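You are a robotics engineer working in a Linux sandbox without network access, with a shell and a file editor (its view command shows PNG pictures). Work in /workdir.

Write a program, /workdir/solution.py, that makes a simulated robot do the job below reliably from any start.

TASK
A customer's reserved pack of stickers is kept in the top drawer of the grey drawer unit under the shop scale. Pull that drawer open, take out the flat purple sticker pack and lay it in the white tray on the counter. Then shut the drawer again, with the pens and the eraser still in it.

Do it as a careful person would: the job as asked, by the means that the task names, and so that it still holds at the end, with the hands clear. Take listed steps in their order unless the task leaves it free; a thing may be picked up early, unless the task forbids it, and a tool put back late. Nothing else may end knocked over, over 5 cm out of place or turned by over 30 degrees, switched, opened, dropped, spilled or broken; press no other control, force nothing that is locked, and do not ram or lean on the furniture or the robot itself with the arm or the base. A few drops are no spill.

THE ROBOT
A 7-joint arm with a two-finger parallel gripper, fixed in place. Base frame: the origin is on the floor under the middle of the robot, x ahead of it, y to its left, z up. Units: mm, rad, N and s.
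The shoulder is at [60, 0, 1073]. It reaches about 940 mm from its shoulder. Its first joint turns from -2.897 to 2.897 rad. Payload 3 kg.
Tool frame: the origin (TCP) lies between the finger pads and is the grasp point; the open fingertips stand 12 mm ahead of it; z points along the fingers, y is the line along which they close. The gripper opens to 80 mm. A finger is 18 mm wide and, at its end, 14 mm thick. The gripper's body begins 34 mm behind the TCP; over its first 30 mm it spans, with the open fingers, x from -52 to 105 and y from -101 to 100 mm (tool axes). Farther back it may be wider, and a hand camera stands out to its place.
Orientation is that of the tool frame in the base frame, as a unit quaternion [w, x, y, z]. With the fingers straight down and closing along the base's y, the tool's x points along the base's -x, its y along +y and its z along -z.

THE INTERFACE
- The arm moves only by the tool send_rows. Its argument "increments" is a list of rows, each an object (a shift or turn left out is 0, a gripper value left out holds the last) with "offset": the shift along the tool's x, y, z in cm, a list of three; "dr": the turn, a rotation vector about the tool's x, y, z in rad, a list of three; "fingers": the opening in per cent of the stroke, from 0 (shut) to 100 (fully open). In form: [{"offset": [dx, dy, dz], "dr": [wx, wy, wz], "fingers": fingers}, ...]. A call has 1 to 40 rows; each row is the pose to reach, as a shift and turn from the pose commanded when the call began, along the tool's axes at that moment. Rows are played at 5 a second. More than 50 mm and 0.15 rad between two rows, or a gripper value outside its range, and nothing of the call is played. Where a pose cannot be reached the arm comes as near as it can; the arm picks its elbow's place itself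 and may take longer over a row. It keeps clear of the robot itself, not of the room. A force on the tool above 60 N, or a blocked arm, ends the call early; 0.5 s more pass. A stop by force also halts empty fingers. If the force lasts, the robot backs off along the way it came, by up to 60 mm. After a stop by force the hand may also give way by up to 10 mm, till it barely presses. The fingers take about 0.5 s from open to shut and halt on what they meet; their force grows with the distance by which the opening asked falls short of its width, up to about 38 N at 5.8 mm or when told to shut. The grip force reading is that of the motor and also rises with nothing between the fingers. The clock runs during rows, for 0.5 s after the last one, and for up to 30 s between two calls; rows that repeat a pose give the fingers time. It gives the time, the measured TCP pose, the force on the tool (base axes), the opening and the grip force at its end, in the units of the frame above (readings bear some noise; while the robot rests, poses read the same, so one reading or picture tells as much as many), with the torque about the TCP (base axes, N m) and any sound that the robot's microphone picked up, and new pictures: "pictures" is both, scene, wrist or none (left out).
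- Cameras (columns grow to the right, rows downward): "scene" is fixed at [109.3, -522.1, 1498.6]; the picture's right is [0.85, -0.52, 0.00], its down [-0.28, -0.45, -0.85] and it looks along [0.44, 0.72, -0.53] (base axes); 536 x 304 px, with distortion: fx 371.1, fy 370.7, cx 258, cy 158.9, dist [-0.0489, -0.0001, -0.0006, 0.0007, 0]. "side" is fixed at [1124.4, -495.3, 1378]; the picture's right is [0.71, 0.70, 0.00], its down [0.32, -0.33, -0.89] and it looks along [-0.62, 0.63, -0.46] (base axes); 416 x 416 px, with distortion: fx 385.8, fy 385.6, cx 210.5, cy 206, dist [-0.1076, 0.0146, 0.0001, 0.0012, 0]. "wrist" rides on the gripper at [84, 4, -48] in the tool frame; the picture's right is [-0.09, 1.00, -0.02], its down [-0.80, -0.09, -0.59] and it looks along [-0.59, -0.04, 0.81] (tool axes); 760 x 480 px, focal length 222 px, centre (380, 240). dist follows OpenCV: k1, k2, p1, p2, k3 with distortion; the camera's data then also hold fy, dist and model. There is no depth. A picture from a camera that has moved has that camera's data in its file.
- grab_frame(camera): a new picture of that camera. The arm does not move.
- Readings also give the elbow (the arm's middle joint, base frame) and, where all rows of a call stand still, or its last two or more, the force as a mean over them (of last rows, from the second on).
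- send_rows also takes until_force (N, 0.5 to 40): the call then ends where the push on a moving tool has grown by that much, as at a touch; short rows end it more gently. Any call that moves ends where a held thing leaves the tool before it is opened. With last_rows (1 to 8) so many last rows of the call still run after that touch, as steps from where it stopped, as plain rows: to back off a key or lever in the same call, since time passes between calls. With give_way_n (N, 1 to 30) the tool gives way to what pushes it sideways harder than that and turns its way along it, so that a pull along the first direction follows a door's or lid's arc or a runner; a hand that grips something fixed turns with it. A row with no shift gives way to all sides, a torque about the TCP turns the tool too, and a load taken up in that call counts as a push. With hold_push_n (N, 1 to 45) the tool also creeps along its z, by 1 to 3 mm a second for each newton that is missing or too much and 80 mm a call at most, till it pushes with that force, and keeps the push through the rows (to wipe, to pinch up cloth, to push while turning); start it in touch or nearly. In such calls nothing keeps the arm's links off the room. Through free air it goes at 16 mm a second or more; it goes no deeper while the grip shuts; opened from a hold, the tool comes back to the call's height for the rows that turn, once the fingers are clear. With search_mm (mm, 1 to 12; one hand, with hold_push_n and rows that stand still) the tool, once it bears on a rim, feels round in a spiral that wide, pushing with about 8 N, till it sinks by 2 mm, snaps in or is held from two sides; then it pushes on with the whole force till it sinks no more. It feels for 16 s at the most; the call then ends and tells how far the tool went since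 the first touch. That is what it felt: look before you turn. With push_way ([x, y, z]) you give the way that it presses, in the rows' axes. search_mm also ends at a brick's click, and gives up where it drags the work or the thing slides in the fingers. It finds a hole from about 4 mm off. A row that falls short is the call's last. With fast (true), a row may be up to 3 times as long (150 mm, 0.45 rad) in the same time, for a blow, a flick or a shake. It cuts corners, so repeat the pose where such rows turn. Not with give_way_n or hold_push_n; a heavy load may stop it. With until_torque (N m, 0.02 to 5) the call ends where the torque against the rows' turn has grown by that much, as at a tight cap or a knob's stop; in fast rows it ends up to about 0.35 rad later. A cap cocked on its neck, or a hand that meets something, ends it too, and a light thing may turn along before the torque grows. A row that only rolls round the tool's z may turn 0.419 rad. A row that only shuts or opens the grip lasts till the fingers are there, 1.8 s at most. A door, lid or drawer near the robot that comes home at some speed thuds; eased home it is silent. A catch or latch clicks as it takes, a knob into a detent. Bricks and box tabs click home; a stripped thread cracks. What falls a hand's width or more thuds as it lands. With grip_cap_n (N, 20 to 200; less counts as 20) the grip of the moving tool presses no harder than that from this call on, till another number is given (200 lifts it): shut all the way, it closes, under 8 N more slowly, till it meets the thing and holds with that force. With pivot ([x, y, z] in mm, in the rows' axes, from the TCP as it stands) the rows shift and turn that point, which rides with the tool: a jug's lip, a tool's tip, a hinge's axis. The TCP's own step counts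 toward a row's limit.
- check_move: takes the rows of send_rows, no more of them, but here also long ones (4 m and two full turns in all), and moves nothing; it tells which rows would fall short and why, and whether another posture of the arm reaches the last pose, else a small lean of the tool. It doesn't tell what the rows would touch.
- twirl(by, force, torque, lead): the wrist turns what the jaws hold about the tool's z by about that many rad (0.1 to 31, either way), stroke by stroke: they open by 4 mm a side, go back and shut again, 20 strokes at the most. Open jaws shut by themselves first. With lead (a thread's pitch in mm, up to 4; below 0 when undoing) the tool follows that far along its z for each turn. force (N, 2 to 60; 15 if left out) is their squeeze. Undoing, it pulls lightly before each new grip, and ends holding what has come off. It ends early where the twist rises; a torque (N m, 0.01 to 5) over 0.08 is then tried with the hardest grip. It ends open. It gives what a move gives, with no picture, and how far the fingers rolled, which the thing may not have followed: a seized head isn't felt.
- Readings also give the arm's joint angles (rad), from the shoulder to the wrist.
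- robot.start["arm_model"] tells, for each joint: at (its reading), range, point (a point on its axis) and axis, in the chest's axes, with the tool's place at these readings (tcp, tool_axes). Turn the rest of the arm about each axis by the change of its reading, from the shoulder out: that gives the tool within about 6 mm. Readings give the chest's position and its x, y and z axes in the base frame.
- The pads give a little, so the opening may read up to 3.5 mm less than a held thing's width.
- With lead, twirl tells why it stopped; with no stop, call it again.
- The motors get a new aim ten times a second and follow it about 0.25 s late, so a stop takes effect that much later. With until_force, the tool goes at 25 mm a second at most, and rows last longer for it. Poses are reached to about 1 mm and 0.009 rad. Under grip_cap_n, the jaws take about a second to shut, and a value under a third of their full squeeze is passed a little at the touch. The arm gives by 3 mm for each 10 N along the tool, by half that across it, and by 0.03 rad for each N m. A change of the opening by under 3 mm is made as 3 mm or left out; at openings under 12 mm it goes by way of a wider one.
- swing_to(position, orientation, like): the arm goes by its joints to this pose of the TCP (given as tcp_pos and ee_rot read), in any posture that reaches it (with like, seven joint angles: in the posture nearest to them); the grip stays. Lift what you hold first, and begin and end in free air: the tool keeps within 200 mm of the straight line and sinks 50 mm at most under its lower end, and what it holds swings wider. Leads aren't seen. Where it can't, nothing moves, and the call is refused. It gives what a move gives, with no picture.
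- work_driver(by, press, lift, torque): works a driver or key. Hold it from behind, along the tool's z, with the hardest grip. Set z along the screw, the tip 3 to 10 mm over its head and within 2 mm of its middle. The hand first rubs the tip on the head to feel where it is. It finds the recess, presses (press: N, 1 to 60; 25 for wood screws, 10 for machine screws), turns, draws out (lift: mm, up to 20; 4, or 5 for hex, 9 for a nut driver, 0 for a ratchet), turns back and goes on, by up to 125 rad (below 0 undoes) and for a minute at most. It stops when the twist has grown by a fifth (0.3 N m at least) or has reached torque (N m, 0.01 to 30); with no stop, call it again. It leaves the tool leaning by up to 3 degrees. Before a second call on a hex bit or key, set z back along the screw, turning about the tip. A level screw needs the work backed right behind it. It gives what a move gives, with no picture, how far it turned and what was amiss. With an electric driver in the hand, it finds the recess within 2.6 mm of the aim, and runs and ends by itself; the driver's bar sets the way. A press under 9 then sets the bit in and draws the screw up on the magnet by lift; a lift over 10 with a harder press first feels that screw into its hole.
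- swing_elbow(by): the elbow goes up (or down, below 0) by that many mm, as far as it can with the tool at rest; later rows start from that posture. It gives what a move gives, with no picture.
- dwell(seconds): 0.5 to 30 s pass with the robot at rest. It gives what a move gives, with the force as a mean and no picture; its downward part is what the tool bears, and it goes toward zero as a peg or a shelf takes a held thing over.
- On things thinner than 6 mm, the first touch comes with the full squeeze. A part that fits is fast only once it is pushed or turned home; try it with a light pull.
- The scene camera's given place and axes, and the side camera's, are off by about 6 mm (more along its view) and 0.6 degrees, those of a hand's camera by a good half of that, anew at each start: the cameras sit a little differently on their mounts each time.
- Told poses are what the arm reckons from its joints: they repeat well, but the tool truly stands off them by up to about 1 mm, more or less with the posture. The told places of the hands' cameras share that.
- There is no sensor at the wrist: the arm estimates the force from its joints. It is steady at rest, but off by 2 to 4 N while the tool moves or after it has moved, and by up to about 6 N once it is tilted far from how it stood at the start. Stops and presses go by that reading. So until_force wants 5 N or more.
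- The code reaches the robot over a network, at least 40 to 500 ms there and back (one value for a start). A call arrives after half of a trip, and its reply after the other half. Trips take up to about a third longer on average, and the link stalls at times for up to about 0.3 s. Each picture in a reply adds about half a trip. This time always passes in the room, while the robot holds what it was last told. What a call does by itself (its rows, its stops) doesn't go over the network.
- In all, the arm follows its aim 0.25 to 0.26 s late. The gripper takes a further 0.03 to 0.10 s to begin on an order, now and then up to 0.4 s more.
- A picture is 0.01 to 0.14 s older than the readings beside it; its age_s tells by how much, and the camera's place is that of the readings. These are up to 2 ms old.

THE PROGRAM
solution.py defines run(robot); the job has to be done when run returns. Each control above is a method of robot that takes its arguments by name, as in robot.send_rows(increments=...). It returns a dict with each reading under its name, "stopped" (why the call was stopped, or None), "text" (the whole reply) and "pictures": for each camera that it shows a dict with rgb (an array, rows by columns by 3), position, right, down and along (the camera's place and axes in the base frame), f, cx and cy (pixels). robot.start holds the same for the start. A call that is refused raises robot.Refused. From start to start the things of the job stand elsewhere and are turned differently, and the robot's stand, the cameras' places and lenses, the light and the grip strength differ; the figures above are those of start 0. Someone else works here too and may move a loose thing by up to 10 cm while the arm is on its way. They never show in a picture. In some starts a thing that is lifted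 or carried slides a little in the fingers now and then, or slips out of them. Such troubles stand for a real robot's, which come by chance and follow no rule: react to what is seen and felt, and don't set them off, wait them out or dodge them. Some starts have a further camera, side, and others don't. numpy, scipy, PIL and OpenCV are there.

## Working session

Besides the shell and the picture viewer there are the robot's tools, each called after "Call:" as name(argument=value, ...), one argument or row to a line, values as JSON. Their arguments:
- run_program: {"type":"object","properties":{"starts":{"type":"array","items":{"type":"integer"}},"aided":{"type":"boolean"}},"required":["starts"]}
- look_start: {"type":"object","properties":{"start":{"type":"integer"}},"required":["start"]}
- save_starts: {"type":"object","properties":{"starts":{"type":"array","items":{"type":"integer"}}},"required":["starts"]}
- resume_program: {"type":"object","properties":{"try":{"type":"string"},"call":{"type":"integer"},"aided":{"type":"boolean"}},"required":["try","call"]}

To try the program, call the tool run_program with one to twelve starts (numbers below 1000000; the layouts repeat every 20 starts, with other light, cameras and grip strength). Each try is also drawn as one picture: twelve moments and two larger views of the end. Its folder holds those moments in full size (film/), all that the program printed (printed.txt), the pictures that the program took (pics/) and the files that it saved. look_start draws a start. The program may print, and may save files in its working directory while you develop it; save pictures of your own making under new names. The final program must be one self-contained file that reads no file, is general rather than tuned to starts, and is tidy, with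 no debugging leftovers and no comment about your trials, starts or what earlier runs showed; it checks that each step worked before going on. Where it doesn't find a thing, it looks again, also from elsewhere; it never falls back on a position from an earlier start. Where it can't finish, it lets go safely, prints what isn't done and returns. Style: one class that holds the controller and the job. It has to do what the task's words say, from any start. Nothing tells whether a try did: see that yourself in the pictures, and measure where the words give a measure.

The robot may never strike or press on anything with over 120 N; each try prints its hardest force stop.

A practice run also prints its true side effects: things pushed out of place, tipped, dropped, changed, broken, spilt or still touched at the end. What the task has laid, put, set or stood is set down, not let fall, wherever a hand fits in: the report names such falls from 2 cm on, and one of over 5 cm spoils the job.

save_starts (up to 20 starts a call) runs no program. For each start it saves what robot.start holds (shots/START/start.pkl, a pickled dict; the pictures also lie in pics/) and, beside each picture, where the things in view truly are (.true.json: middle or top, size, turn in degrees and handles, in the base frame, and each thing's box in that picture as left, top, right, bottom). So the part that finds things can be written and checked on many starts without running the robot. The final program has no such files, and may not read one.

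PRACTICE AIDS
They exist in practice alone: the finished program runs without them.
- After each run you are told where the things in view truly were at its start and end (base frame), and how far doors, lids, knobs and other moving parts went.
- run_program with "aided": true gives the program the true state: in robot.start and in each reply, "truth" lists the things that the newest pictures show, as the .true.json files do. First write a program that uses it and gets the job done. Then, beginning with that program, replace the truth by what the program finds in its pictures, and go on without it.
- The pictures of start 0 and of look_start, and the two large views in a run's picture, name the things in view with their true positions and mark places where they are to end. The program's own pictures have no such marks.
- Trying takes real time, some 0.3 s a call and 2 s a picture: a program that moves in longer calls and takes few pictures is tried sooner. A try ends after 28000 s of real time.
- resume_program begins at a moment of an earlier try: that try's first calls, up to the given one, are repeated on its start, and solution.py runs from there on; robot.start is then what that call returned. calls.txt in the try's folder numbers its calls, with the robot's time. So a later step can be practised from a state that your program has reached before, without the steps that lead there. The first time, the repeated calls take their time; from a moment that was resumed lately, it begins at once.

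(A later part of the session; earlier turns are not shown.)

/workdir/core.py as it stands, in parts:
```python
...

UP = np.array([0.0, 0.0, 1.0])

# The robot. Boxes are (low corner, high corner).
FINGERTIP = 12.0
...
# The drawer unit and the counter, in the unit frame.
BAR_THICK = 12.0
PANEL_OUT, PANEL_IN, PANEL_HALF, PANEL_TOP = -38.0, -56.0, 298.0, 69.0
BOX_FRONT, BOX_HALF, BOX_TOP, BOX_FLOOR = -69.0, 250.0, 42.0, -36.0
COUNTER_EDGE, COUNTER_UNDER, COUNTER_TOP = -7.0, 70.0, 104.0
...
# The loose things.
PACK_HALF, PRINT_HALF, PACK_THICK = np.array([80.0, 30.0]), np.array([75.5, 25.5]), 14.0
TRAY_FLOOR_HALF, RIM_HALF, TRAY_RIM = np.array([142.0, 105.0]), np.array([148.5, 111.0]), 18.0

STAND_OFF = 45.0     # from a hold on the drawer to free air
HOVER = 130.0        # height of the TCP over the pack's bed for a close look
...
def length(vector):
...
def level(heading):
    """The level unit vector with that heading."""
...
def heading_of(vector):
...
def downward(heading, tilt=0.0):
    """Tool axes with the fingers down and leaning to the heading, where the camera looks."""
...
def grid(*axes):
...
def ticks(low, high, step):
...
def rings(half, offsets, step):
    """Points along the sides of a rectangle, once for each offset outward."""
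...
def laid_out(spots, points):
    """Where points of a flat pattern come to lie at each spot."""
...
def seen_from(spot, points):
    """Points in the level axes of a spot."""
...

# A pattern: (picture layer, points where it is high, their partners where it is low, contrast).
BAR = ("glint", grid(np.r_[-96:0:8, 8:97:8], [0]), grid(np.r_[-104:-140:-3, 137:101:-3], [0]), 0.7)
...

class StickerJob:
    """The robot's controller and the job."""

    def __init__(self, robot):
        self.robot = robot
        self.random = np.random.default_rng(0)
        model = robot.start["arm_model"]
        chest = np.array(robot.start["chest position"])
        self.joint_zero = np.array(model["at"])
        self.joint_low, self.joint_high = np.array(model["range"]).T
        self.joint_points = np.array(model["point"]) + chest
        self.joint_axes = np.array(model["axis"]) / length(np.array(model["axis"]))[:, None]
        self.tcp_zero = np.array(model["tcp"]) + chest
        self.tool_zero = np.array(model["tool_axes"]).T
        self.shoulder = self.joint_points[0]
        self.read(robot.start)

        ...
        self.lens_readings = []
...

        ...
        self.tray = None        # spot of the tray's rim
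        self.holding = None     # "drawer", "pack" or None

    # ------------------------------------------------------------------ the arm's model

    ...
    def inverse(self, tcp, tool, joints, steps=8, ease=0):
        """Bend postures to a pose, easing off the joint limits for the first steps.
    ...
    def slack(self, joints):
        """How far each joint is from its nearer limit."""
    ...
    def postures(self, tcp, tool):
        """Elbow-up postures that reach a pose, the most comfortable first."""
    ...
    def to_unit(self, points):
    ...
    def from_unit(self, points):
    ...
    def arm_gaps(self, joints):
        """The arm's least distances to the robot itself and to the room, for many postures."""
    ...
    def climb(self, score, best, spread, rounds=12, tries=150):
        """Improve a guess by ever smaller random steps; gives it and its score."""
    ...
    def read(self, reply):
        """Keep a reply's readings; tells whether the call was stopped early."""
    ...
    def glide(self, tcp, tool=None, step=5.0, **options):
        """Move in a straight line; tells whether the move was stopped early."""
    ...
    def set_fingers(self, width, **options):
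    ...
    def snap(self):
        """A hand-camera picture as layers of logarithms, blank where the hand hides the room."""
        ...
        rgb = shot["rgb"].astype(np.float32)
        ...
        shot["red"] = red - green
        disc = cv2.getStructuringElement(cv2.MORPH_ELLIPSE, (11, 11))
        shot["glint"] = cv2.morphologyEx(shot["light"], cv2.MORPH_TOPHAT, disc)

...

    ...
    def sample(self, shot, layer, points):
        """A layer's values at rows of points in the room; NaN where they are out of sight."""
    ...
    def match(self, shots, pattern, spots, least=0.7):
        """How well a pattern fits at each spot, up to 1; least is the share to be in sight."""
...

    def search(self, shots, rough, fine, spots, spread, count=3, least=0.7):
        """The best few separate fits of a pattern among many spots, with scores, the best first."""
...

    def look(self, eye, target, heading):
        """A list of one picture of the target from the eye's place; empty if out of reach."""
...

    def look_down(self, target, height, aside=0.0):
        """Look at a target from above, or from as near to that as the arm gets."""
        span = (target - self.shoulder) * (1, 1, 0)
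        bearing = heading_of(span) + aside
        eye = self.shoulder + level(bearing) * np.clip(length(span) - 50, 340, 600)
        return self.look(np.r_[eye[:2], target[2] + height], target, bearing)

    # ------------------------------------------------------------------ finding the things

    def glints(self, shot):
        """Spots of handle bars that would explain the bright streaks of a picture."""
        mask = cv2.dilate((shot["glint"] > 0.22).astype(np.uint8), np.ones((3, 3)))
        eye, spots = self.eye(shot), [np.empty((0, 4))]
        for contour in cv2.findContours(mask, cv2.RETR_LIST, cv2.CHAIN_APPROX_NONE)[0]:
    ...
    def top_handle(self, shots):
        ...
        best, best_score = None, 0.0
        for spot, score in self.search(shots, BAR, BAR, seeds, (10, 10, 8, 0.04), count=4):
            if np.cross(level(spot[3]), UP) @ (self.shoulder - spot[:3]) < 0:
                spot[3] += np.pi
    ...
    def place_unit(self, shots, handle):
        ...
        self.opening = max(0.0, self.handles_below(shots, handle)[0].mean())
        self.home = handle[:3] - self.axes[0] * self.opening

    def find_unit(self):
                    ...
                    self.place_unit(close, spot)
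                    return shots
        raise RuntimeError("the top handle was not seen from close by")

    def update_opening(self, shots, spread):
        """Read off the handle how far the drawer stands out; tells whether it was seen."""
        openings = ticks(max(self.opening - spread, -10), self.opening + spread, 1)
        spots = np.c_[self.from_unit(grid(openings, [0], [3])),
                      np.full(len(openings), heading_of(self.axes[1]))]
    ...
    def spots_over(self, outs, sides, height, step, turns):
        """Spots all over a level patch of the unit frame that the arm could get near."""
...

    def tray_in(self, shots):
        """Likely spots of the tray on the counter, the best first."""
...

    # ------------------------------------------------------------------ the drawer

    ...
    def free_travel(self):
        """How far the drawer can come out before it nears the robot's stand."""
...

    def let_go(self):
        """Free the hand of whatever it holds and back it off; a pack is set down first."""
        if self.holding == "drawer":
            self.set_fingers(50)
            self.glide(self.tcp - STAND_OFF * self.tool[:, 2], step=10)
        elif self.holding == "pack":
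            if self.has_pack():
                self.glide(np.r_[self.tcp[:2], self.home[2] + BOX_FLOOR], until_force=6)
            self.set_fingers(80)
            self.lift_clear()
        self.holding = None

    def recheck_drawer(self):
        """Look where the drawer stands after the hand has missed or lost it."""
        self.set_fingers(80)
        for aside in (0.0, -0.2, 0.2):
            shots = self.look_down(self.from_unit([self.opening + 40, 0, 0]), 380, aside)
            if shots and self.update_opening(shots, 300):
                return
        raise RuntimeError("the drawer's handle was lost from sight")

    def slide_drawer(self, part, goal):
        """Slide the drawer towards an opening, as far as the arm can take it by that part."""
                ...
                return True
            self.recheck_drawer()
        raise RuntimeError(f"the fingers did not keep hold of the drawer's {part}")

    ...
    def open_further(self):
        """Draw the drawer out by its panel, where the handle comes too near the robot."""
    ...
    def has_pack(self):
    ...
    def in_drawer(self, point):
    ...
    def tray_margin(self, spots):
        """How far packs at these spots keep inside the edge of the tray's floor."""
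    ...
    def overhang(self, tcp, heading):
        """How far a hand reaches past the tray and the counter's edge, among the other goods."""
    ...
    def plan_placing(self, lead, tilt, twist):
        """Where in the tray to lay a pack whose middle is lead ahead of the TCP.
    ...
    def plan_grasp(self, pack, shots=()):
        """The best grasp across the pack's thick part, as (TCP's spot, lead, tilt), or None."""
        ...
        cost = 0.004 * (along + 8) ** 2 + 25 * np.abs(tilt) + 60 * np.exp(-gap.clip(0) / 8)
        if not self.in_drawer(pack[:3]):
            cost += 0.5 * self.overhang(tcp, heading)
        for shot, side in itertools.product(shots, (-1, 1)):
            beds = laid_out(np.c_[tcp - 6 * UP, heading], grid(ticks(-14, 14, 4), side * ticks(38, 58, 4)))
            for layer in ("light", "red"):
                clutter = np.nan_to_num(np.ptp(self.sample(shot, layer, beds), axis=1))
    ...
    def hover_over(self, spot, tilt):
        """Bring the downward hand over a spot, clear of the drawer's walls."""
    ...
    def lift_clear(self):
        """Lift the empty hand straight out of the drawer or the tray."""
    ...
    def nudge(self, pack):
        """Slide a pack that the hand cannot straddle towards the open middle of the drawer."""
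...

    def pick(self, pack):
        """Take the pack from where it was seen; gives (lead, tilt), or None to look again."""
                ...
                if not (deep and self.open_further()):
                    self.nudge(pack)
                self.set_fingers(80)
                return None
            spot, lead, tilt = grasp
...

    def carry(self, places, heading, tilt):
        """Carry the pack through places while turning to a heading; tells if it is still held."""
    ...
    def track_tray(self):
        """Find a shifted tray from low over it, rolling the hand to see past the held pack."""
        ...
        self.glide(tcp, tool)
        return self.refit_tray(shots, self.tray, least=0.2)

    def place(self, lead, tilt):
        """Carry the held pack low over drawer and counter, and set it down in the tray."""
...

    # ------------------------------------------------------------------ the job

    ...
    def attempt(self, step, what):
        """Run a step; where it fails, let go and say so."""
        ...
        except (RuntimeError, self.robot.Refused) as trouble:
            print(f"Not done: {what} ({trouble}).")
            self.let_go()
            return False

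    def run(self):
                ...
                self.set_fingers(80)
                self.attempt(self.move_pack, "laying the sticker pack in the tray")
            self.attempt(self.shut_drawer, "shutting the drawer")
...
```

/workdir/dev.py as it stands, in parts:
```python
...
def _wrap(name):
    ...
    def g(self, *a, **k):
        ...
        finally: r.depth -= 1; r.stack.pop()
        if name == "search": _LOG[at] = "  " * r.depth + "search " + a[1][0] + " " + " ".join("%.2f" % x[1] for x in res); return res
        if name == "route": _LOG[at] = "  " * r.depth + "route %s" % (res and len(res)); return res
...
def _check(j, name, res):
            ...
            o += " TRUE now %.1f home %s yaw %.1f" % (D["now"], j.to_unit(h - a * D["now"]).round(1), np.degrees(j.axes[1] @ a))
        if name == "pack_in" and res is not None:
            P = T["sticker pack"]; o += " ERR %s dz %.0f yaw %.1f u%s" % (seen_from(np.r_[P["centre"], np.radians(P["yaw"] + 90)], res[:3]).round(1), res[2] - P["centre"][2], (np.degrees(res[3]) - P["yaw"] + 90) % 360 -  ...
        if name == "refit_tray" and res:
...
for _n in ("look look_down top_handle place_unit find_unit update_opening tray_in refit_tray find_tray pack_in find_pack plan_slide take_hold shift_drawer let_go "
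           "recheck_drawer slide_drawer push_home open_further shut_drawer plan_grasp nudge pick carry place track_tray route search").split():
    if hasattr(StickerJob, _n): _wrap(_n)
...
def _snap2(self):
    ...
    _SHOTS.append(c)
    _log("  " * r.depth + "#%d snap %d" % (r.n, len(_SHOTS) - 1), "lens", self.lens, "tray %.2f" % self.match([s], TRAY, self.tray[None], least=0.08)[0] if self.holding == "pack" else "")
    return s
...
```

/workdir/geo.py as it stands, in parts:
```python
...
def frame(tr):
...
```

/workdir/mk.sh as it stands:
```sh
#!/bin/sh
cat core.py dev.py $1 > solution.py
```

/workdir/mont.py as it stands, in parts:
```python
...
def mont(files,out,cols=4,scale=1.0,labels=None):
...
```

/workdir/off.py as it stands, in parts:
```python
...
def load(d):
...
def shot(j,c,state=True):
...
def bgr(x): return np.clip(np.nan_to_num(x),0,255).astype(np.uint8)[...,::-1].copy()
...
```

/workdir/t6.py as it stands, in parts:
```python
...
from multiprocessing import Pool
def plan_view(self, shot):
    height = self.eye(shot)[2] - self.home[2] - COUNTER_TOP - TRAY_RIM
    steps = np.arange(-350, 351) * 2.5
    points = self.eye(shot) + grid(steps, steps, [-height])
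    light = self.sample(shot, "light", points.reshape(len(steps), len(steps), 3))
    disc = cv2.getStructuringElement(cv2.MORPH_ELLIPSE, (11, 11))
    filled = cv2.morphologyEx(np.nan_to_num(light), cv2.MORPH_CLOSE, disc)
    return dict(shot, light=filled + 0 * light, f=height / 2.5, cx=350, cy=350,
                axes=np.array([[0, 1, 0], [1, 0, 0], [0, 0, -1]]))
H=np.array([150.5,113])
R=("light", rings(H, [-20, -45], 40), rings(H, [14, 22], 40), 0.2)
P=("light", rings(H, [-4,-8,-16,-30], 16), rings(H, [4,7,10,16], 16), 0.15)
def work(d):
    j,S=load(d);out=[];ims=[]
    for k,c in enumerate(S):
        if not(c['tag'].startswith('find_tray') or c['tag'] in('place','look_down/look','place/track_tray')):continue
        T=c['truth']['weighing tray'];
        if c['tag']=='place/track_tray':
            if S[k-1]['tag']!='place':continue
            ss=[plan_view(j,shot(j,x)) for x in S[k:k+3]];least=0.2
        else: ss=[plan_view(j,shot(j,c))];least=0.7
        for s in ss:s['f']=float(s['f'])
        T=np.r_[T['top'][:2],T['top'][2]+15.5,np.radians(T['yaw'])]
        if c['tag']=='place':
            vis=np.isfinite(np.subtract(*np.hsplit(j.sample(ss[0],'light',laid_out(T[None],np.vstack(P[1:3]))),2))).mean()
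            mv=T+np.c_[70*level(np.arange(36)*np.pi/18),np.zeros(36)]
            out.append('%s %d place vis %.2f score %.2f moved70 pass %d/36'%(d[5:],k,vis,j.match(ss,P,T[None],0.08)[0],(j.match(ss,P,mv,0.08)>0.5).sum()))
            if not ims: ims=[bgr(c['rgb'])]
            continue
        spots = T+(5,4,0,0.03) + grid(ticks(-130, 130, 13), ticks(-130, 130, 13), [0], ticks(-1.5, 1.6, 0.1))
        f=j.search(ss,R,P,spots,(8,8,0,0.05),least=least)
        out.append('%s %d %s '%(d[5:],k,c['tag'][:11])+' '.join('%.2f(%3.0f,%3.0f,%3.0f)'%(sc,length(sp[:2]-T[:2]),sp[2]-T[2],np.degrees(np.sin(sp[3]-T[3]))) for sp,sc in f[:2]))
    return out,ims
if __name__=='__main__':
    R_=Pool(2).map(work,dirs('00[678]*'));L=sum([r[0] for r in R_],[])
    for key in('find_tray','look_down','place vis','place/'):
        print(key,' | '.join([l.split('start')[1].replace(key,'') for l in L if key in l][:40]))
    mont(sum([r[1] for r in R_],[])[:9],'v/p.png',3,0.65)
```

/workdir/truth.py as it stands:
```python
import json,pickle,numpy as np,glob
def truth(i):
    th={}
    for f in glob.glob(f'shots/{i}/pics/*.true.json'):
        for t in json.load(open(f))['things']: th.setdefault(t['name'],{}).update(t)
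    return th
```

```bash
cd /workdir && python - <<'E'
s=open('core.py').read()
def rep(a,b,new):
    global s
    i=s.index(a);k=s.index(b,i);s=s[:i]+new+s[k:]
def sub(a,b):
    global s
    assert s.count(a)==1,(a,s.count(a));s=s.replace(a,b)
rep('PACK_HALF, PRINT_HALF','STAND_OFF','''PACK_HALF, PACK_THICK = np.array([80.0, 30.0]), 14.0
TRAY_HALF, TRAY_FLOOR_HALF, TRAY_RIM = np.array([150.0, 113.0]), np.array([142.0, 105.0]), 18.0

''')
rep('# A pattern:','class StickerJob','''def pack_rings(offsets):
    """Rings round the pack's two purple parts: the sheet of stickers and the header card."""
    return np.vstack([rings((54, 24.5), offsets, 5) - (18, 0),
                      rings((17.5, 30), offsets, 5) + (62.5, 0)])


# A pattern: (picture layer, points where it is high, their partners where it is low, contrast).
BAR = ("glint", grid(np.r_[-96:0:8, 8:97:8], [0]), grid(np.r_[-104:-140:-3, 137:101:-3], [0]), 0.9)
PACK_ROUGH = ("purple", rings(PACK_HALF, [-16], 24), rings(PACK_HALF, [12], 24), 0.1)
PACK = ("purple", pack_rings([-2.5, -4.5]), pack_rings([2.5, 4.5]), 0.09)
TRAY_ROUGH = ("light", rings(TRAY_HALF, [-20, -45], 40), rings(TRAY_HALF, [14, 22], 40), 0.2)
TRAY = ("light", rings(TRAY_HALF, [-4, -8, -16, -30], 16), rings(TRAY_HALF, [4, 7, 10, 16], 16), 0.15)


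''')
rep('    def search(self','    def look(self','''    def peaks(self, shots, pattern, spots, count, least=0.7):
        """The few separate spots, among many, where a pattern fits best."""
        scores = self.match(shots, pattern, spots, least)
        found = []
        for _ in range(count):
            found.append(spots[scores.argmax()])
            scores[length(spots[:, :3] - found[-1][:3]) < 50] = -1
        return found

    def refine(self, shots, pattern, guesses, spread, least=0.7):
        """A pattern's best spot near each guess, with its score, the best first."""
        fits = [self.climb(lambda spots: self.match(shots, pattern, spots, least), guess, spread)
                for guess in guesses]
        return sorted(fits, key=lambda fit: -fit[1])

''')
rep('    def look_down(self','    # ------------------------------------------------------------------ finding','''    def look_down(self, target, height, aside=0.0):
        """Look at a target from above, or from as near to that as the arm gets."""
        span = (target - self.shoulder) * (1, 1, 0)
        bearing = heading_of(span) + aside
        reach = np.clip(length(span) - 50, 340, 600)
        for radius in ticks(reach, 440, 55):
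            eye = self.shoulder + level(bearing) * radius
            shots = self.look(np.r_[eye[:2], target[2] + height], target, bearing)
            if shots:
                return shots
        return []

''')
sub('''        for spot, score in self.search(shots, BAR, BAR, seeds, (10, 10, 8, 0.04), count=4):
''','''        guesses = self.peaks(shots, BAR, seeds, 4)
        for spot, score in self.refine(shots, BAR, guesses, (10, 10, 8, 0.04)):
''')
sub('''        self.home = handle[:3] - self.axes[0] * self.opening
''','''        self.home = handle[:3] - self.axes[0] * self.opening - UP * GLINT_HEIGHT
''')
sub('BAR_THICK = 12.0\n','BAR_THICK, GLINT_HEIGHT = 12.0, 3.0\n')
sub('grid(openings, [0], [3])','grid(openings, [0], [GLINT_HEIGHT])')
sub('''                    return shots
        raise RuntimeError("the top''','''                    return shots[-3:] + close[:1]
        raise RuntimeError("the top''')
rep('    def tray_in(self','    # ------------------------------------------------------------------ the drawer','''    def plan_view(self, shot):
        """A picture as if taken straight down, with the shade inside the tray's rim filled in."""
        height = self.eye(shot)[2] - self.home[2] - COUNTER_TOP - TRAY_RIM
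        steps = np.arange(-400, 401) * 2.5
        points = self.eye(shot) + grid(steps, steps, [-height])
        light = self.sample(shot, "light", points.reshape(len(steps), len(steps), 3))
        filled = cv2.morphologyEx(np.nan_to_num(light), cv2.MORPH_CLOSE, DISC)
        filled[np.isnan(light)] = np.nan
        return dict(shot, light=filled, f=float(height / 2.5), cx=400, cy=400,
                    axes=np.array([[0, 1, 0], [1, 0, 0], [0, 0, -1]]))

    def tray_in(self, shots):
        """Likely spots of the tray on the counter, the best first."""
        spots = self.spots_over((-400, -30), (-1100, 1100), COUNTER_TOP + TRAY_RIM, 18, 18)
        fits = []
        for view in map(self.plan_view, shots):
            guesses = self.peaks([view], TRAY_ROUGH, spots, 2)
            fits += self.refine([view], TRAY, guesses, (10, 10, 0, 0.08))[:1]
        return [spot for spot, score in sorted(fits, key=lambda fit: -fit[1]) if score > 0.55]

    def refit_tray(self, shots, guess, least=0.7, need=0.75):
        """Find the tray within a hand's width of a guess; tells whether it is there."""
        if not shots:
            return False
        views = [self.plan_view(shot) for shot in shots]
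        guesses = self.peaks(views, TRAY_ROUGH, around(guess), 3, least)
        spot, score = self.refine(views, TRAY, guesses, (8, 8, 0, 0.06), least)[0]
        if score > need:
            self.tray = spot
        return score > need

    def find_tray(self, shots):
        """Pick the tray out of the pictures at hand, or of new ones, and confirm it from above."""
        near = self.to_unit(self.shoulder)[1]
        for aside in (None, 0, -300, 300, -600, 600):
            if aside is not None:
                shots = self.look_down(self.from_unit([-150, near + aside, COUNTER_TOP]), 380)
            for guess in self.tray_in(shots)[:2]:
                if self.refit_tray(self.look_down(guess[:3], 320), guess):
                    return
        raise RuntimeError("the tray was not found")

    def pack_in(self, shots, spots):
        """The pack's likeliest spot near the given ones, heading to its header, and its score."""
        if not shots or not len(spots):
            return None, 0.0
        guesses = [spot + np.r_[-4 * level(spot[3] + turn), turn]
                   for spot in self.peaks(shots, PACK_ROUGH, spots, 4) for turn in (0, np.pi)]
        return self.refine(shots, PACK, guesses, (5, 5, 0, 0.07))[0]

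    def drawer_spots(self):
        return self.spots_over((max(self.opening - 520, -160), self.opening + BOX_FRONT - 25),
                               (25 - BOX_HALF, BOX_HALF - 25), BOX_FLOOR + PACK_THICK / 2, 10, 18)

    def counter_spots(self):
        """Spots on the counter between the drawer and the far side of the tray."""
        side = self.to_unit(self.tray[:3])[1]
        return self.spots_over((-350, 0), (min(side, 0) - 250, max(side, 0) + 250),
                               COUNTER_TOP + PACK_THICK / 2 + 2, 10, 18)

    def find_pack(self):
        """Look for the pack in the drawer and on the counter, from several sides if need be."""
        middle = self.from_unit([(self.opening + BOX_FRONT) / 2, 0, BOX_FLOOR])
        halfway = (self.from_unit([-60, 0, COUNTER_TOP]) + self.tray[:3]) / 2
        views = [(middle, 380, self.drawer_spots), (halfway, 320, self.counter_spots),
                 (self.tray[:3], 320, self.counter_spots)]
        best, best_score = None, 0.4
        for aside, (target, height, spots) in itertools.product((0.0, -0.25, 0.25), views):
            shots = self.look_down(target, height, aside)
            if shots:
                self.update_opening(shots, 60)
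            spot, score = self.pack_in(shots, spots())
            if score > 0.58:
                return spot
            if score > best_score:
                best, best_score = spot, score
        return best

''')
sub('''def pack_rings(''','''def around(spot):
    """Spots at every heading within a hand's width of a spot."""
    shifts = ticks(-130, 130, 10)
    return spot + grid(shifts, shifts, [0], np.arange(-12, 12) * np.pi / 24)


def pack_rings(''')
sub('''        disc = cv2.getStructuringElement(cv2.MORPH_ELLIPSE, (11, 11))
        shot["glint"] = cv2.morphologyEx(shot["light"], cv2.MORPH_TOPHAT, disc)''','''        shot["glint"] = cv2.morphologyEx(shot["light"], cv2.MORPH_TOPHAT, DISC)''')
sub('UP = np.array([0.0, 0.0, 1.0])\n','UP = np.array([0.0, 0.0, 1.0])\nDISC = cv2.getStructuringElement(cv2.MORPH_ELLIPSE, (11, 11))\n')
sub('''        self.holding = None     # "drawer", "pack" or None
''','''        self.holding = None     # "drawer", "pack" or None
        self.misses = []        # where the fingers did not get down beside the pack
''')
sub('''        if not self.in_drawer(pack[:3]):
            cost += 0.5 * self.overhang(tcp, heading)
''','''        if not self.in_drawer(pack[:3]):
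            cost += 0.5 * self.overhang(tcp, heading)
        for miss in self.misses:
            cost += 60 * np.exp(-length(tcp - miss) / 20)
''')
rep('    def pick(self','    def carry(self','''    def aim(self, pack):
        """Hover over the pack until two looks agree; gives its spot and the grasp, or None."""
        shots = []
        for _ in range(4):
            grasp = self.plan_grasp(pack, shots)
            if grasp is None:
                deep = self.in_drawer(pack[:3]) and self.to_unit(pack[:3])[0] < 130
                if not (deep and self.open_further()):
                    self.nudge(pack)
                self.set_fingers(80)
                return None
            spot, lead, tilt = grasp
            self.hover_over(spot, tilt)
            before, looked = pack, bool(shots)
            shots = [self.snap()]
            pack, score = self.pack_in(shots, around(before))
            if score < 0.45:
                return None
            if looked and length(pack[:3] - before[:3]) < 5 and np.cos(pack[3] - before[3]) > 0.998:
                return pack, (spot + np.r_[pack[:3] - before[:3], 0], lead, tilt)
        return None

    def pick(self, pack):
        """Take the pack from where it was seen; gives (lead, tilt), or None to look again."""
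        aimed = self.aim(pack)
        if aimed is None:
            return None
        pack, (spot, lead, tilt) = aimed
        self.glide(spot[:3] + 30 * UP, downward(spot[3], tilt), until_force=8)
        seen, score = self.refine([self.snap()], PACK, [pack], (4, 4, 0, 0.04), least=0.4)[0]
        if score > 0.3 and length(seen[:3] - pack[:3]) < 14:
            self.glide(spot[:3] - 12 * UP, step=2, until_force=5)
            if self.tcp[2] < spot[2] + 7 + 4 * len(self.misses):
                self.glide(self.tcp + 1.5 * UP)
                self.set_fingers(0, grip_cap_n=22)
                if self.has_pack():
                    self.holding = "pack"
                    return lead, tilt
                self.set_fingers(80)
        self.misses.append(spot[:3])
        self.lift_clear()
        return None

''')
sub("return self.refit_tray(shots, self.tray, least=0.2)","self.refit_tray(shots, self.tray, least=0.2, need=0.55)")
rep('    def place(self, lead','    # ------------------------------------------------------------------ the job','''    def bring_over_tray(self, lead, tilt):
        """Carry the pack low over drawer and counter to the tray; tells if it is still held."""
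        height = self.tray[2] + 42
        from_drawer = self.in_drawer(self.tcp)
        self.glide(np.r_[self.tcp[:2], height], step=12)
        if not self.has_pack():
            return False
        if self.tcp[2] < height - 8:
            raise RuntimeError("the sticker pack could not be lifted")
        twist = self.twist(self.tcp, heading_of(np.cross(self.tool[:, 1], UP)))
        spot, cost = self.plan_placing(lead, tilt, twist)
        if np.isinf(cost):
            raise RuntimeError("the tray is out of reach")
        places = [spot[:3]]
        side = self.to_unit(spot[:3])[1]
        if from_drawer and abs(side) > BOX_HALF:
            places[:0] = self.from_unit([[-5, np.sign(side) * (BOX_HALF - 80), 0],
                                         [-60, np.sign(side) * BOX_HALF, 0]])
        return self.carry([np.r_[place[:2], height] for place in places], spot[3], tilt)

    def place(self, lead, tilt):
        """Set the held pack down on the tray's floor; tells whether it got there."""
        floor = self.tray[2] - TRAY_RIM + FINGERTIP
        if not self.bring_over_tray(lead, tilt):
            return False
        above = self.tcp
        if self.match([self.plan_view(self.snap())], TRAY, self.tray[None], least=0.08)[0] > 0.45:
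            self.glide(np.r_[above[:2], floor - 10], step=3, until_force=5)
        if self.has_pack() and self.tcp[2] > floor + 12:
            self.glide(above, step=12)
            self.track_tray()
            if self.bring_over_tray(lead, tilt):
                self.glide(np.r_[self.tcp[:2], floor - 10], step=3, until_force=8)
        return self.has_pack()

    def pack_in_tray(self):
        """Look whether the pack lies wholly on the tray's floor."""
        for aside in (0.0, -0.15, 0.15):
            shots = self.look_down(self.tray[:3], 300, aside)
            if self.refit_tray(shots, self.tray):
                pack, score = self.pack_in(shots, around(self.tray - (0, 0, TRAY_RIM / 2, 0)))
                if score > 0.55:
                    return self.tray_margin(pack[None])[0] > -3
        return False

    def move_pack(self):
        """Get the pack into the tray, taking it up again until it has been set down there."""
        for _ in range(12):
            pack = self.find_pack()
            if pack is None:
                if self.open_further():
                    continue
                raise RuntimeError("the sticker pack was not found")
            grip = self.pick(pack)
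            if grip is not None:
                set_down = self.place(*grip)
                self.let_go()
                if set_down and self.pack_in_tray():
                    return
        raise RuntimeError("the sticker pack kept getting away")

''')
rep('    def let_go(self','    def recheck_drawer','''    def let_go(self):
        """Free the hand of whatever it holds and back it off."""
        if self.holding == "drawer":
            self.set_fingers(50)
            self.glide(self.tcp - STAND_OFF * self.tool[:, 2], step=10)
        self.set_fingers(80)
        if self.holding == "pack":
            self.lift_clear()
        self.holding = None

''')
rep('    def recheck_drawer','    def slide_drawer','''    def recheck_drawer(self):
        """Look where the drawer stands; tells whether its handle was seen."""
        for aside in (0.0, -0.2, 0.2):
            shots = self.look_down(self.from_unit([self.opening + 40, 0, 0]), 380, aside)
            if shots and self.update_opening(shots, 150):
                return True
        return False

''')
sub('''            self.recheck_drawer()
            if self.opening < 10:''','''            if self.recheck_drawer() and self.opening < 10:''')
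sub('''            print(f"Not done: {what} ({trouble}).")
''','''            print(f"Not done: {what} ({trouble}).")
            if self.holding == "pack" and self.has_pack():
                self.glide(np.r_[self.tcp[:2], self.home[2] + BOX_FLOOR], until_force=6)
''')
sub('''                self.set_fingers(80)
                self.attempt(self.move_pack''','''                self.attempt(self.move_pack''')
sub('''                    self.nudge(pack)
                self.set_fingers(80)
''','''                    self.nudge(pack)
''')
open('core.py','w').write(s)
d=open('dev.py').read()
d=d.replace('if name == "search"','if name == "refine"').replace('" ".join("%.2f" % x[1] for x in res); return res','" ".join("%.2f" % x[1] for x in res[:3]) + (" moved %s" % seen_from(a[2][0], res[0][0][:3]).round(1) if len(a[2]) == 1 else ""); return res').replace("route search","route refine aim pack_in_tray")
d=d.replace('''if name == "pack_in" and res is not None:
''','''if name == "pack_in" and res[0] is not None:
            res = res[0]
''')
open('dev.py','w').write(d)
E
./mk.sh; python -c "import core"; python -m pyflakes core.py 2>&1 | head
```

```text
python3.13: No module named pyflakes
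```

```bash
cd /workdir && cat > mc.py <<'E'
import pickle,sys,time,numpy as np
from core import *
from truth import truth
from geo import frame
from multiprocessing import Pool
np.set_printoptions(precision=2,suppress=True,linewidth=200)
class Fake:
    class Refused(Exception):pass
    def __init__(s,start): s.start=start
def work(i):
    j=StickerJob(Fake(pickle.load(open(f'shots/{i}/start.pkl','rb'))));rg=np.random.default_rng(i)
    T=truth(i);h,h0,a,s=frame(T);j.home=h0;j.axes=np.array([a,s,UP]);j.opening=j.free_travel()
    W=T['weighing tray'];j.tray=np.r_[W['top'][:2],h0[2]+122,np.radians(W['yaw'])]
    bad=[];mar=[];nohover=0;gaps=[]
    for n in range(40):
        while True:
            p=np.r_[j.from_unit([j.opening+rg.uniform(-290,-140),rg.uniform(-150,150),-29]),rg.uniform(0,2*np.pi)]
            c=j.to_unit(laid_out(p[None],grid([-1,1],[-1,1])*PACK_HALF)[0])
            if c[:,0].max()<j.opening-72:break
        g=j.plan_grasp(p)
        if g is None: bad.append((j.to_unit(p[:3])[:2].round().astype(int).tolist(),round(np.degrees(p[3]-heading_of(a))%360)));continue
        spot,lead,tilt=g
        post=j.postures(spot[:3]+HOVER*UP,downward(spot[3],tilt))
        if not len(post) or np.minimum(*j.arm_gaps(post)).max()<8: nohover+=1;continue
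        q=post[np.minimum(*j.arm_gaps(post))>8][:1]
        q,ok=j.inverse(spot[:3],downward(spot[3],tilt),q,steps=12);gaps.append((j.slack(q).min() if ok[0] else -1,j.arm_gaps(q)[0][0]))
        ps,c=j.plan_placing(lead,tilt,j.twist(spot[:3],spot[3]));mar.append(j.tray_margin((ps+np.r_[lead*level(ps[3]),0])[None])[0])
    return '%d open %.0f nohover %d slack/self %s margin min %.0f med %.0f bad %d %s'%(i,j.opening,nohover,np.min(gaps,0),min(mar),np.median(mar),len(bad),bad[:5])
if __name__=='__main__':
    print('\n'.join(Pool(2).map(work,range(20))))
E
time python mc.py
```

```text
0 open 445 nohover 0 slack/self [  0.56 139.62] margin min 45 med 62 bad 0 []
1 open 445 nohover 0 slack/self [  0.61 177.75] margin min 47 med 62 bad 4 [([297, -56], 244), ([299, 67], 286), ([284, 113], 261), ([300, -105], 265)]
2 open 445 nohover 0 slack/self [  0.56 174.79] margin min 62 med 62 bad 3 [([302, -16], 291), ([299, -132], 251), ([290, 110], 102)]
3 open 445 nohover 0 slack/self [  0.45 134.38] margin min 25 med 25 bad 1 [([301, -60], 248)]
4 open 445 nohover 0 slack/self [ 0.15 89.86] margin min 15 med 25 bad 2 [([275, -98], 96), ([278, -67], 277)]
5 open 445 nohover 0 slack/self [  0.51 178.2 ] margin min 62 med 62 bad 5 [([276, 92], 275), ([282, -32], 267), ([289, 112], 96), ([227, 138], 204), ([285, -66], 251)]
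6 open 445 nohover 0 slack/self [ 0.35 83.23] margin min 42 med 47 bad 5 [([211, 146], 360), ([301, -67], 94), ([285, 39], 275), ([300, -95], 118), ([304, 15], 86)]
7 open 445 nohover 0 slack/self [  0.29 102.61] margin min 55 med 62 bad 1 [([294, 16], 246)]
8 open 394 nohover 0 slack/self [  0.38 134.81] margin min 39 med 45 bad 3 [([222, 111], 271), ([252, -114], 265), ([237, -89], 289)]
9 open 303 nohover 0 slack/self [ 0.15 94.19] margin min 55 med 62 bad 8 [([14, 99], 132), ([58, 72], 239), ([21, -112], 104), ([64, 50], 285), ([46, 80], 324)]
10 open 363 nohover 0 slack/self [  0.38 124.07] margin min 27 med 55 bad 7 [([217, -88], 71), ([217, 98], 254), ([97, -75], 86), ([94, -75], 270), ([76, -33], 95)]
11 open 445 nohover 0 slack/self [  0.46 144.18] margin min 45 med 62 bad 2 [([282, 26], 251), ([302, 132], 263)]
12 open 445 nohover 0 slack/self [  0.45 138.74] margin min 55 med 62 bad 1 [([290, 0], 257)]
13 open 432 nohover 0 slack/self [  0.53 142.01] margin min 45 med 62 bad 2 [([285, 48], 258), ([263, 2], 276)]
14 open 445 nohover 0 slack/self [  0.53 191.02] margin min 47 med 62 bad 1 [([290, -107], 103)]
15 open 390 nohover 0 slack/self [  0.55 158.55] margin min 55 med 62 bad 2 [([236, -10], 74), ([229, -143], 254)]
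16 open 445 nohover 0 slack/self [ 0.18 75.82] margin min 62 med 62 bad 4 [([286, 106], 105), ([285, 121], 75), ([166, 147], 353), ([303, 89], 274)]
17 open 445 nohover 0 slack/self [  0.52 161.55] margin min 47 med 62 bad 0 []
18 open 445 nohover 0 slack/self [  0.58 114.85] margin min 55 med 62 bad 3 [([291, 117], 74), ([293, -128], 276), ([280, -138], 86)]
19 open 445 nohover 0 slack/self [  0.52 206.08] margin min 62 med 62 bad 2 [([292, 128], 245), ([168, 143], 24)]
real	0m36.735s
user	1m11.790s
sys	0m0.068s
```

Call:
run_program(
  starts=[1,7,12,13,16,19],
  aided=true,
)

```text
start 1: the program ran to its end; ended at 244 s after 105 calls; force stops 0; side effects: none; picture: runs/009_start1/film.png
truly, at the start (base frame, mm): top supply unit drawer middle [553.0, 751.0, 773.0], slid to 88.8 (shut 0.0, open 475.0); sticker pack middle [624.0, 654.0, 761.0], turned 119.0 degrees; weighing tray top [8.0, 774.0, 897.0], turned 100.0 degrees; weighing tray middle [8.0, 774.0, 903.0], turned 100.0 degrees
truly, at the end (base frame, mm): top supply unit drawer middle [555.0, 839.0, 773.0], slid to 0.2 (shut 0.0, open 475.0); sticker pack middle [6.0, 774.0, 905.0], turned -5.0 degrees; weighing tray top [9.0, 774.0, 897.0], turned 100.0 degrees; shop scale tare button middle [584.0, 785.0, 958.0], slid to -0.0 (shut 0.0, open 2.0)
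truly, parts that move: top supply unit drawer slides from 0 (shut) to 475 (open) mm: 88.8 at the start, 0.2 to 445.9 on the way, 0.2 at the end; shop scale tare button slides from 0 (shut) to 2 (open) mm: -0 at the start, -0 to -0 on the way, -0 at the end; second supply unit drawer slides from 0 (shut) to 475 (open) mm: 0 at the start, 0 to 0 on the way, 0 at the end; third supply unit drawer slides from 0 (shut) to 475 (open) mm: 0 at the start, 0 to 0 on the way, 0 at the end; supply cupboard door turns from 0 (shut) to 108 (open) degrees: 0 at the start, 0 to 0 on the way, 0 at the end

start 7: the program ran to its end; ended at 162 s after 71 calls; force stops 0; side effects: none; picture: runs/009_start7/film.png
truly, at the start (base frame, mm): top supply unit drawer middle [829.0, -394.0, 780.0], slid to 0.0 (shut 0.0, open 475.0); weighing tray top [700.0, 34.0, 904.0], turned -99.0 degrees
truly, at the end (base frame, mm): top supply unit drawer middle [829.0, -394.0, 780.0], slid to 0.0 (shut 0.0, open 475.0); sticker pack middle [707.0, 36.0, 912.0], turned 173.0 degrees; weighing tray top [701.0, 34.0, 904.0], turned -99.0 degrees; shop scale tare button middle [823.0, -589.0, 965.0], slid to -0.0 (shut 0.0, open 2.0); shop scale middle [918.0, -466.0, 1111.0], turned -61.0 degrees
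truly, parts that move: top supply unit drawer slides from 0 (shut) to 475 (open) mm: 0 at the start, 0 to 445.3 on the way, 0 at the end; shop scale tare button slides from 0 (shut) to 2 (open) mm: -0 at the start, -0 to -0 on the way, -0 at the end; second supply unit drawer slides from 0 (shut) to 475 (open) mm: 0 at the start, 0 to 0 on the way, 0 at the end; third supply unit drawer slides from 0 (shut) to 475 (open) mm: 0 at the start, 0 to 0 on the way, 0 at the end

start 12: the program ran to its end; ended at 201 s after 85 calls; force stops 0; side effects: none; picture: runs/009_start12/film.png
truly, at the start (base frame, mm): top supply unit drawer middle [617.0, 674.0, 770.0], slid to 0.0 (shut 0.0, open 475.0); weighing tray top [255.0, 587.0, 894.0], turned 154.0 degrees
truly, at the end (base frame, mm): top supply unit drawer middle [617.0, 674.0, 770.0], slid to 0.0 (shut 0.0, open 475.0); sticker pack middle [248.0, 574.0, 902.0], turned -116.0 degrees; weighing tray top [255.0, 587.0, 894.0], turned 154.0 degrees; shop scale tare button middle [767.0, 625.0, 955.0], slid to -0.0 (shut 0.0, open 2.0); shop scale middle [705.0, 768.0, 1101.0], turned 1.0 degrees; weighing tray middle [255.0, 587.0, 900.0], turned 154.0 degrees
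truly, parts that move: top supply unit drawer slides from 0 (shut) to 475 (open) mm: 0 at the start, 0 to 445.2 on the way, 0 at the end; shop scale tare button slides from 0 (shut) to 2 (open) mm: -0 at the start, -0 to -0 on the way, -0 at the end

start 13: the program ran to its end; ended at 152 s after 68 calls; force stops 0; side effects: none; picture: runs/009_start13/film.png
truly, at the start (base frame, mm): top supply unit drawer middle [465.0, 776.0, 786.0], slid to 88.2 (shut 0.0, open 475.0); sticker pack middle [439.0, 797.0, 774.0], turned 104.0 degrees; weighing tray top [104.0, 788.0, 910.0], turned 23.0 degrees
truly, at the end (base frame, mm): top supply unit drawer middle [470.0, 864.0, 786.0], slid to 0.0 (shut 0.0, open 475.0); sticker pack middle [109.0, 762.0, 918.0], turned 114.0 degrees; weighing tray top [104.0, 788.0, 910.0], turned 23.0 degrees; shop scale tare button middle [592.0, 786.0, 971.0], slid to -0.0 (shut 0.0, open 2.0); shop scale middle [560.0, 938.0, 1117.0], turned -11.0 degrees
truly, parts that move: top supply unit drawer slides from 0 (shut) to 475 (open) mm: 88.2 at the start, -0 to 431.1 on the way, 0 at the end; shop scale tare button slides from 0 (shut) to 2 (open) mm: -0 at the start, -0 to -0 on the way, -0 at the end; second supply unit drawer slides from 0 (shut) to 475 (open) mm: 0 at the start, 0 to 0 on the way, 0 at the end; third supply unit drawer slides from 0 (shut) to 475 (open) mm: 0 at the start, 0 to 0 on the way, 0 at the end

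start 16: the program ran to its end; ended at 289 s after 119 calls; force stops 0; side effects: none; picture: runs/009_start16/film.png
truly, at the start (base frame, mm): top supply unit drawer middle [511.0, 615.0, 774.0], slid to 43.0 (shut 0.0, open 475.0); weighing tray top [47.0, 550.0, 898.0], turned -160.0 degrees
truly, at the end (base frame, mm): top supply unit drawer middle [510.0, 657.0, 774.0], slid to 0.4 (shut 0.0, open 475.0); sticker pack middle [44.0, 554.0, 906.0], turned 111.0 degrees; weighing tray top [47.0, 550.0, 898.0], turned -160.0 degrees; shop scale tare button middle [718.0, 683.0, 959.0], slid to -0.0 (shut 0.0, open 2.0); shop scale middle [576.0, 745.0, 1105.0], turned 44.0 degrees
truly, parts that move: top supply unit drawer slides from 0 (shut) to 475 (open) mm: 43 at the start, 0.4 to 444.7 on the way, 0.4 at the end; shop scale tare button slides from 0 (shut) to 2 (open) mm: -0 at the start, -0 to -0 on the way, -0 at the end; second supply unit drawer slides from 0 (shut) to 475 (open) mm: 0 at the start, 0 to 0 on the way, 0 at the end; third supply unit drawer slides from 0 (shut) to 475 (open) mm: 0 at the start, 0 to 0 on the way, 0 at the end

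start 19: the program ran to its end; ended at 281 s after 145 calls; force stops 0; side effects: none; picture: runs/009_start19/film.png
truly, at the start (base frame, mm): top supply unit drawer middle [579.0, 817.0, 779.0], slid to 0.0 (shut 0.0, open 475.0); weighing tray top [291.0, 716.0, 903.0], turned -152.0 degrees
truly, at the end (base frame, mm): top supply unit drawer middle [579.0, 817.0, 779.0], slid to 0.0 (shut 0.0, open 475.0); sticker pack middle [289.0, 720.0, 911.0], turned -62.0 degrees; weighing tray top [292.0, 715.0, 903.0], turned -152.0 degrees; weighing tray middle [292.0, 715.0, 909.0], turned -152.0 degrees; shop scale tare button middle [785.0, 806.0, 964.0], slid to -0.0 (shut 0.0, open 2.0)
truly, parts that move: top supply unit drawer slides from 0 (shut) to 475 (open) mm: 0 at the start, 0 to 443.6 on the way, 0 at the end; shop scale tare button slides from 0 (shut) to 2 (open) mm: -0 at the start, -0 to -0 on the way, -0 at the end; second supply unit drawer slides from 0 (shut) to 475 (open) mm: 0 at the start, 0 to 0 on the way, 0 at the end; third supply unit drawer slides from 0 (shut) to 475 (open) mm: 0 at the start, 0 to 0 on the way, 0 at the end
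```

```bash
cd /workdir && cat > ev.py <<'E'
# one compact event line per run
import sys,re,glob
def dirs(p): return sorted(glob.glob('runs/'+p),key=lambda d:(d.split('_')[0],int(d.split('start')[1])))
for d in dirs(sys.argv[1]):
    o=[]
    for l in open(d+'/log.txt'):
        l=l.strip()
        m=re.match(r'pack_in.* -> \[.*,(-?[\d.]+)\] \(',l)
        if m:
            u=re.search(r' u\[(.*?)\]',l);o.append('p'+m[1][-3:]+('@'+','.join(x.rstrip('.') for x in u[1].split()) if u and o and o[-1][0] in 'FV' and float(m[1])>0.55 else ''))
        elif l.startswith('find_pack('):o.append('F')
        elif l.startswith('aim('):o.append('A')
        elif l.startswith('pack_in_tray('):o.append('V')
        elif l.startswith('refine purple') and 'moved' in l:o.append('low'+re.sub(r'\s+',' ',l[14:]).replace(' moved ',''))
        elif l.startswith('refine glint'):o.append('g'+l.split()[2][1:])
        elif "'grip_cap_n': 22" in l:o.append('w'+re.search(r' w (\S+)',l)[1])
        elif l.startswith('pick ->'):o.append(l.split()[2])
        elif 'left the tool' in l:o.append('SLIP'+re.sub(r'\s+',' ',re.search(r' u (\[.*?\])',l)[1]))
        elif ' snap ' in l and ' tray ' in l:o.append('t'+l.split()[-1])
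        elif re.match(r'(track_tray|nudge|open_further)\(',l):o.append(l.split('(')[0].upper())
        elif l.startswith('take_hold -> False'):o.append('MISSHOLD')
        elif 'REFUSED' in l:o.append('REFUSED')
        elif l.startswith('route None'):o.append('noroute')
        elif l.startswith('recheck_drawer -> False'):o.append('NOHANDLE')
        elif l.startswith('refit_tray -> False'):o.append('notray')
        elif l.startswith('push_home ->'):o.append('home')
        elif l.startswith('HOOK'):o.append(l)
        elif 'STOP' in l and 'as much as was asked' not in l:o.append('STOP:'+l.split('STOP')[1][:70])
        if re.search('sound|heard',l,re.I):o.append('SND:'+l[-40:])
    print(d[5:],' '.join(o),open(d+'/printed.txt').read().strip()[-200:])
E
python - <<'E'
d=open('/workdir/dev.py').read()
d=d.replace("self.match([s], TRAY","self.match([self.plan_view(s)], TRAY")
d=d.replace('''            res = res[0]
            P = T["sticker pack"]; o += " ERR %s dz %.0f yaw %.1f u%s" %''','''            res = res[0]; o += " u%s" % j.to_unit(res[:3]).round()
            P = T["sticker pack"]; o += " ERR %s dz %.0f yaw %.1f" %''').replace(", j.to_unit(res[:3]).round())",")")
open('/workdir/dev.py','w').write(d)
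E
python ev.py '009*'
```

```text
009_start1 F p.63@293,74,-29 A p.86 p.85 w58.5 [-48.00,-0.36] SLIP[272.5 114.7 165. ] SND:pose is now the measured one heard: thud F p.64@302,70,-29 A p.88 p.86 w58.9 [-48.00,-0.24] SLIP[263.1 96.6 163.7] SND:pose is now the measured one heard: thud F p.64@294,56,-29 A p.73 p.90 p.91 w58.5 [-48.00,0.00] t-0.20 V p.75@-168,-546,113 SND:s far along as the tool got heard: click home 
009_start7 F p.86@221,-117,-29 A p.89 p.88 w59.0 [-8.00,0.00] t0.61 V p.68@-112,-427,113 SND:s far along as the tool got heard: click home 
009_start12 F p.74@257,-18,-29 A p.90 p.90 w58.9 [-24.00,0.00] SLIP[234.4 -15.5 86.5] F p.69@262,-12,-29 A p.90 p.90 w58.9 [-32.00,0.00] t0.39 V p.72@-111,-358,112 SND:s far along as the tool got heard: click home 
009_start13 F p.75@161,-30,-29 A p.87 p.89 w59.0 [16.00,0.00] t0.52 V p.65@-125,-357,112 SND:s far along as the tool got heard: click home 
009_start16 F p.49 p.30 p.38 p.73 A p.84 p.83 w58.7 [-16.00,0.00] SLIP[ 28.4 -139.1 162.1] SND:pose is now the measured one heard: thud F p.81@69,-101,-29 A p.85 p.86 w58.7 [16.00,0.00] SLIP[ -33.5 -212. 162.5] F p.89@151,-177,-29 A NUDGE None F p.87@162,-133,-29 A p.94 p.93 w58.7 [-16.00,0.00] t0.81 V p.65@-154,-467,112 SND:s far along as the tool got heard: click home 
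009_start19 F p.68@251,96,-29 A p.67 p.91 p.92 w58.8 [-24.00,0.00] SLIP[233.6 104.4 45.7] F p.61@247,91,-29 A p.63 p.93 p.92 w58.8 [-24.00,0.00] SLIP[135.1 -13.5 165.2] SND:pose is now the measured one heard: thud F p.68@179,19,-29 A p.92 p.92 w58.8 [-8.00,0.00] t0.20 TRACK_TRAY t0.16 t0.63 t0.43 V p.75@-140,-229,114 F p.16 p.71 A p.74 p.74 w59.8 [0.00,0.00] t0.29 TRACK_TRAY t0.24 t0.68 t0.56 V p.77@-155,-291,114 SND:s far along as the tool got heard: click home 
```

```bash
cd /workdir && cat > t7.py <<'E'
from off import *
for d in dirs(sys.argv[1]):
    j,S=load(d);o=[]
    for c in S:
        if c['holding']=='pack' and c['width']>50:
            P=c['truth']['sticker pack'];o.append('%.1f/%d'%(P['centre'][2]-c['p'][2],P['tilt']))
    print(d[5:],' '.join(o))
E
python t7.py '00[6789]*'; grep -h "refine purple" runs/009*/log.txt | awk 'NF==3' | tr -d '\n'; grep -B3 -h "left the tool" runs/009_start1/log.txt | cut -c1-110; grep -h -A3 click runs/009_start1[36]/log.txt | cut -c1-130
```

```text
006_start0 -6.3/0 -6.5/0 -7.1/3 -8.5/4 -8.2/4 -8.2/4 -7.5/4 -8.1/4 -8.1/3
007_start1 -18.7/11 -22.8/23
007_start2 -5.9/0 -5.9/1 -6.0/0 -6.5/0 -6.4/0 -6.0/0 -6.8/0 -6.3/0
007_start3 -7.4/0
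007_start4 -10.7/7 -12.4/5 -13.5/17 -11.6/7
007_start5 -6.8/0 -6.4/0 -7.0/0 -6.5/0 -7.2/0 -7.5/0 -7.0/0 -7.4/0
007_start6 -10.6/7 -12.7/19 -13.2/20 -10.9/7
007_start7 -5.0/0 -5.2/0 -4.9/0 -5.0/0 -5.1/0 -6.1/0
007_start8 -8.1/0
007_start9 -8.9/1 -10.4/16 -10.5/14 -9.0/0 -9.2/0 -11.5/16 -10.7/13 -8.2/0 -9.1/0
007_start10 -6.5/1 -6.6/1 -6.3/1 -6.6/1
008_start11 -7.0/0 -6.3/0 -6.3/0 -6.5/1 -6.8/0
008_start12 
008_start13 -8.7/3
008_start14 -5.7/0 -6.0/0 -6.6/0 -5.8/0
008_start15 -5.8/0
008_start16 -9.4/6 -10.3/7 -9.6/6 -10.1/6 -10.1/6
008_start17 -7.2/0
008_start18 -5.8/0 -5.8/0 -5.9/1 -6.4/0 -6.4/0 -6.2/0 -5.7/0 -6.4/0 -6.8/0
008_start19 
009_start1 -9.9/4
009_start7 -6.5/0
009_start12 -8.4/3
009_start13 -9.8/5
009_start16 -7.3/175
009_start19 -6.6/0 -6.9/0 -6.4/1 -5.5/0 -0.4/4 -0.1/4 -0.5/5 -1.1/6
  #42 send_rows 3 {'grip_cap_n': 22} t=91 u [272.3 114.8 -20.3] w 58.5 F [0.3, -0.1, -0.5] q [ 0.53  1.04 -0.0
pick -> [-48.00,-0.36] (0.8s)
place(-48.00,-0.36)
  #43 send_rows 16  t=95 u [272.5 114.7 165. ] w 47.9 F [-0.9, -0.2, -0.4] q [ 0.52  0.78 -0.05  1.16  0.03  1
--
place(-48.00,-0.24)
  #58 send_rows 16  t=125 u [274.2 106.7 163.6] w 58.9 F [-1.1, -1.2, -0.1] q [ 0.52  0.64 -0.02  1.41 -0.02  
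  carry([[379.71 603.74 954.32],[301.03 660.61 954.32],[  1.85 726.21 954.32]],4.61,-0.24)
    #59 send_rows 40  t=127 u [263.1  96.6 163.7] w 45.2 F [0.1, -0.4, 1.0] q [ 0.53  0.62 -0.01  1.43 -0.04  
        #61 send_rows 10 {'until_force': 12, 'give_way_n': 8} t=140 u [-2.7  0.  -0.3] w 11.8 F [-0.5, -3.2, -0.1] q [ 0.54  0.92 
      shift_drawer -> True (0.0s) opening -0.8
    push_home -> None (0.0s)
    let_go()
--
        #112 send_rows 9 {'until_force': 12, 'give_way_n': 8} t=276 u [-0.2 -0.1 -0.7] w 11.8 F [2.3, 5.7, 0.3] q [ 0.02  0.83  0.
      shift_drawer -> True (0.0s) opening 1.4
    push_home -> None (0.0s)
    let_go()
```

```bash
cd /workdir && grep -e "refit_tray ->" -e "refine light" -e "^ *track_tray(" -e "^pack_in_tray(" runs/009_start19/log.txt | cut -c1-100; cat > t8.py <<'E'
from off import *
ims=[]
j,S=load('runs/009_start19')
ks=[k for k,c in enumerate(S) if c['holding']=='pack'][:4]
for k in ks:
    c=S[k];s=shot(j,c);v=j.plan_view(s);T=c['truth']['weighing tray'];T=np.r_[T['top'][:2],j.tray[2],np.radians(T['yaw'])]
    print(j.match([v],TRAY,np.array([j.tray,T]),0.08))
    im=cv2.cvtColor(np.clip(np.nan_to_num(np.exp(v['light']))*1.4,0,255).astype(np.uint8),8)[300:500,300:500];im=cv2.resize(im,None,fx=2,fy=2)
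    for p in laid_out(T[None],rings(TRAY_HALF,[0],16))[0]-j.eye(s): cv2.circle(im,(int(200+p[1]/1.25),int(200+p[0]/1.25)),1,(0,0,255),-1)
    ims.append((cv2.resize(bgr(c['rgb']),(400,253)),im))
mont([np.vstack(x) for x in ims],'v/p.png',4)
E
python t8.py
```

```text
  refit_tray -> True (0.2s) ERR [-2.4 -2.1] yaw 0.2
  track_tray()
    refit_tray -> True (0.5s) ERR [ 54.6 -16. ] yaw -87.9
pack_in_tray()
  refit_tray -> True (0.2s) ERR [ 2.1 -0.9] yaw 0.4
  track_tray()
    refit_tray -> True (0.5s) ERR [ 1.2 -3.6] yaw 0.4
pack_in_tray()
  refit_tray -> True (0.2s) ERR [-0.5 -1.7] yaw -0.3
[0.2  0.21]
[0.43 0.46]
[0.89 0.85]
[0.32 0.32]
```

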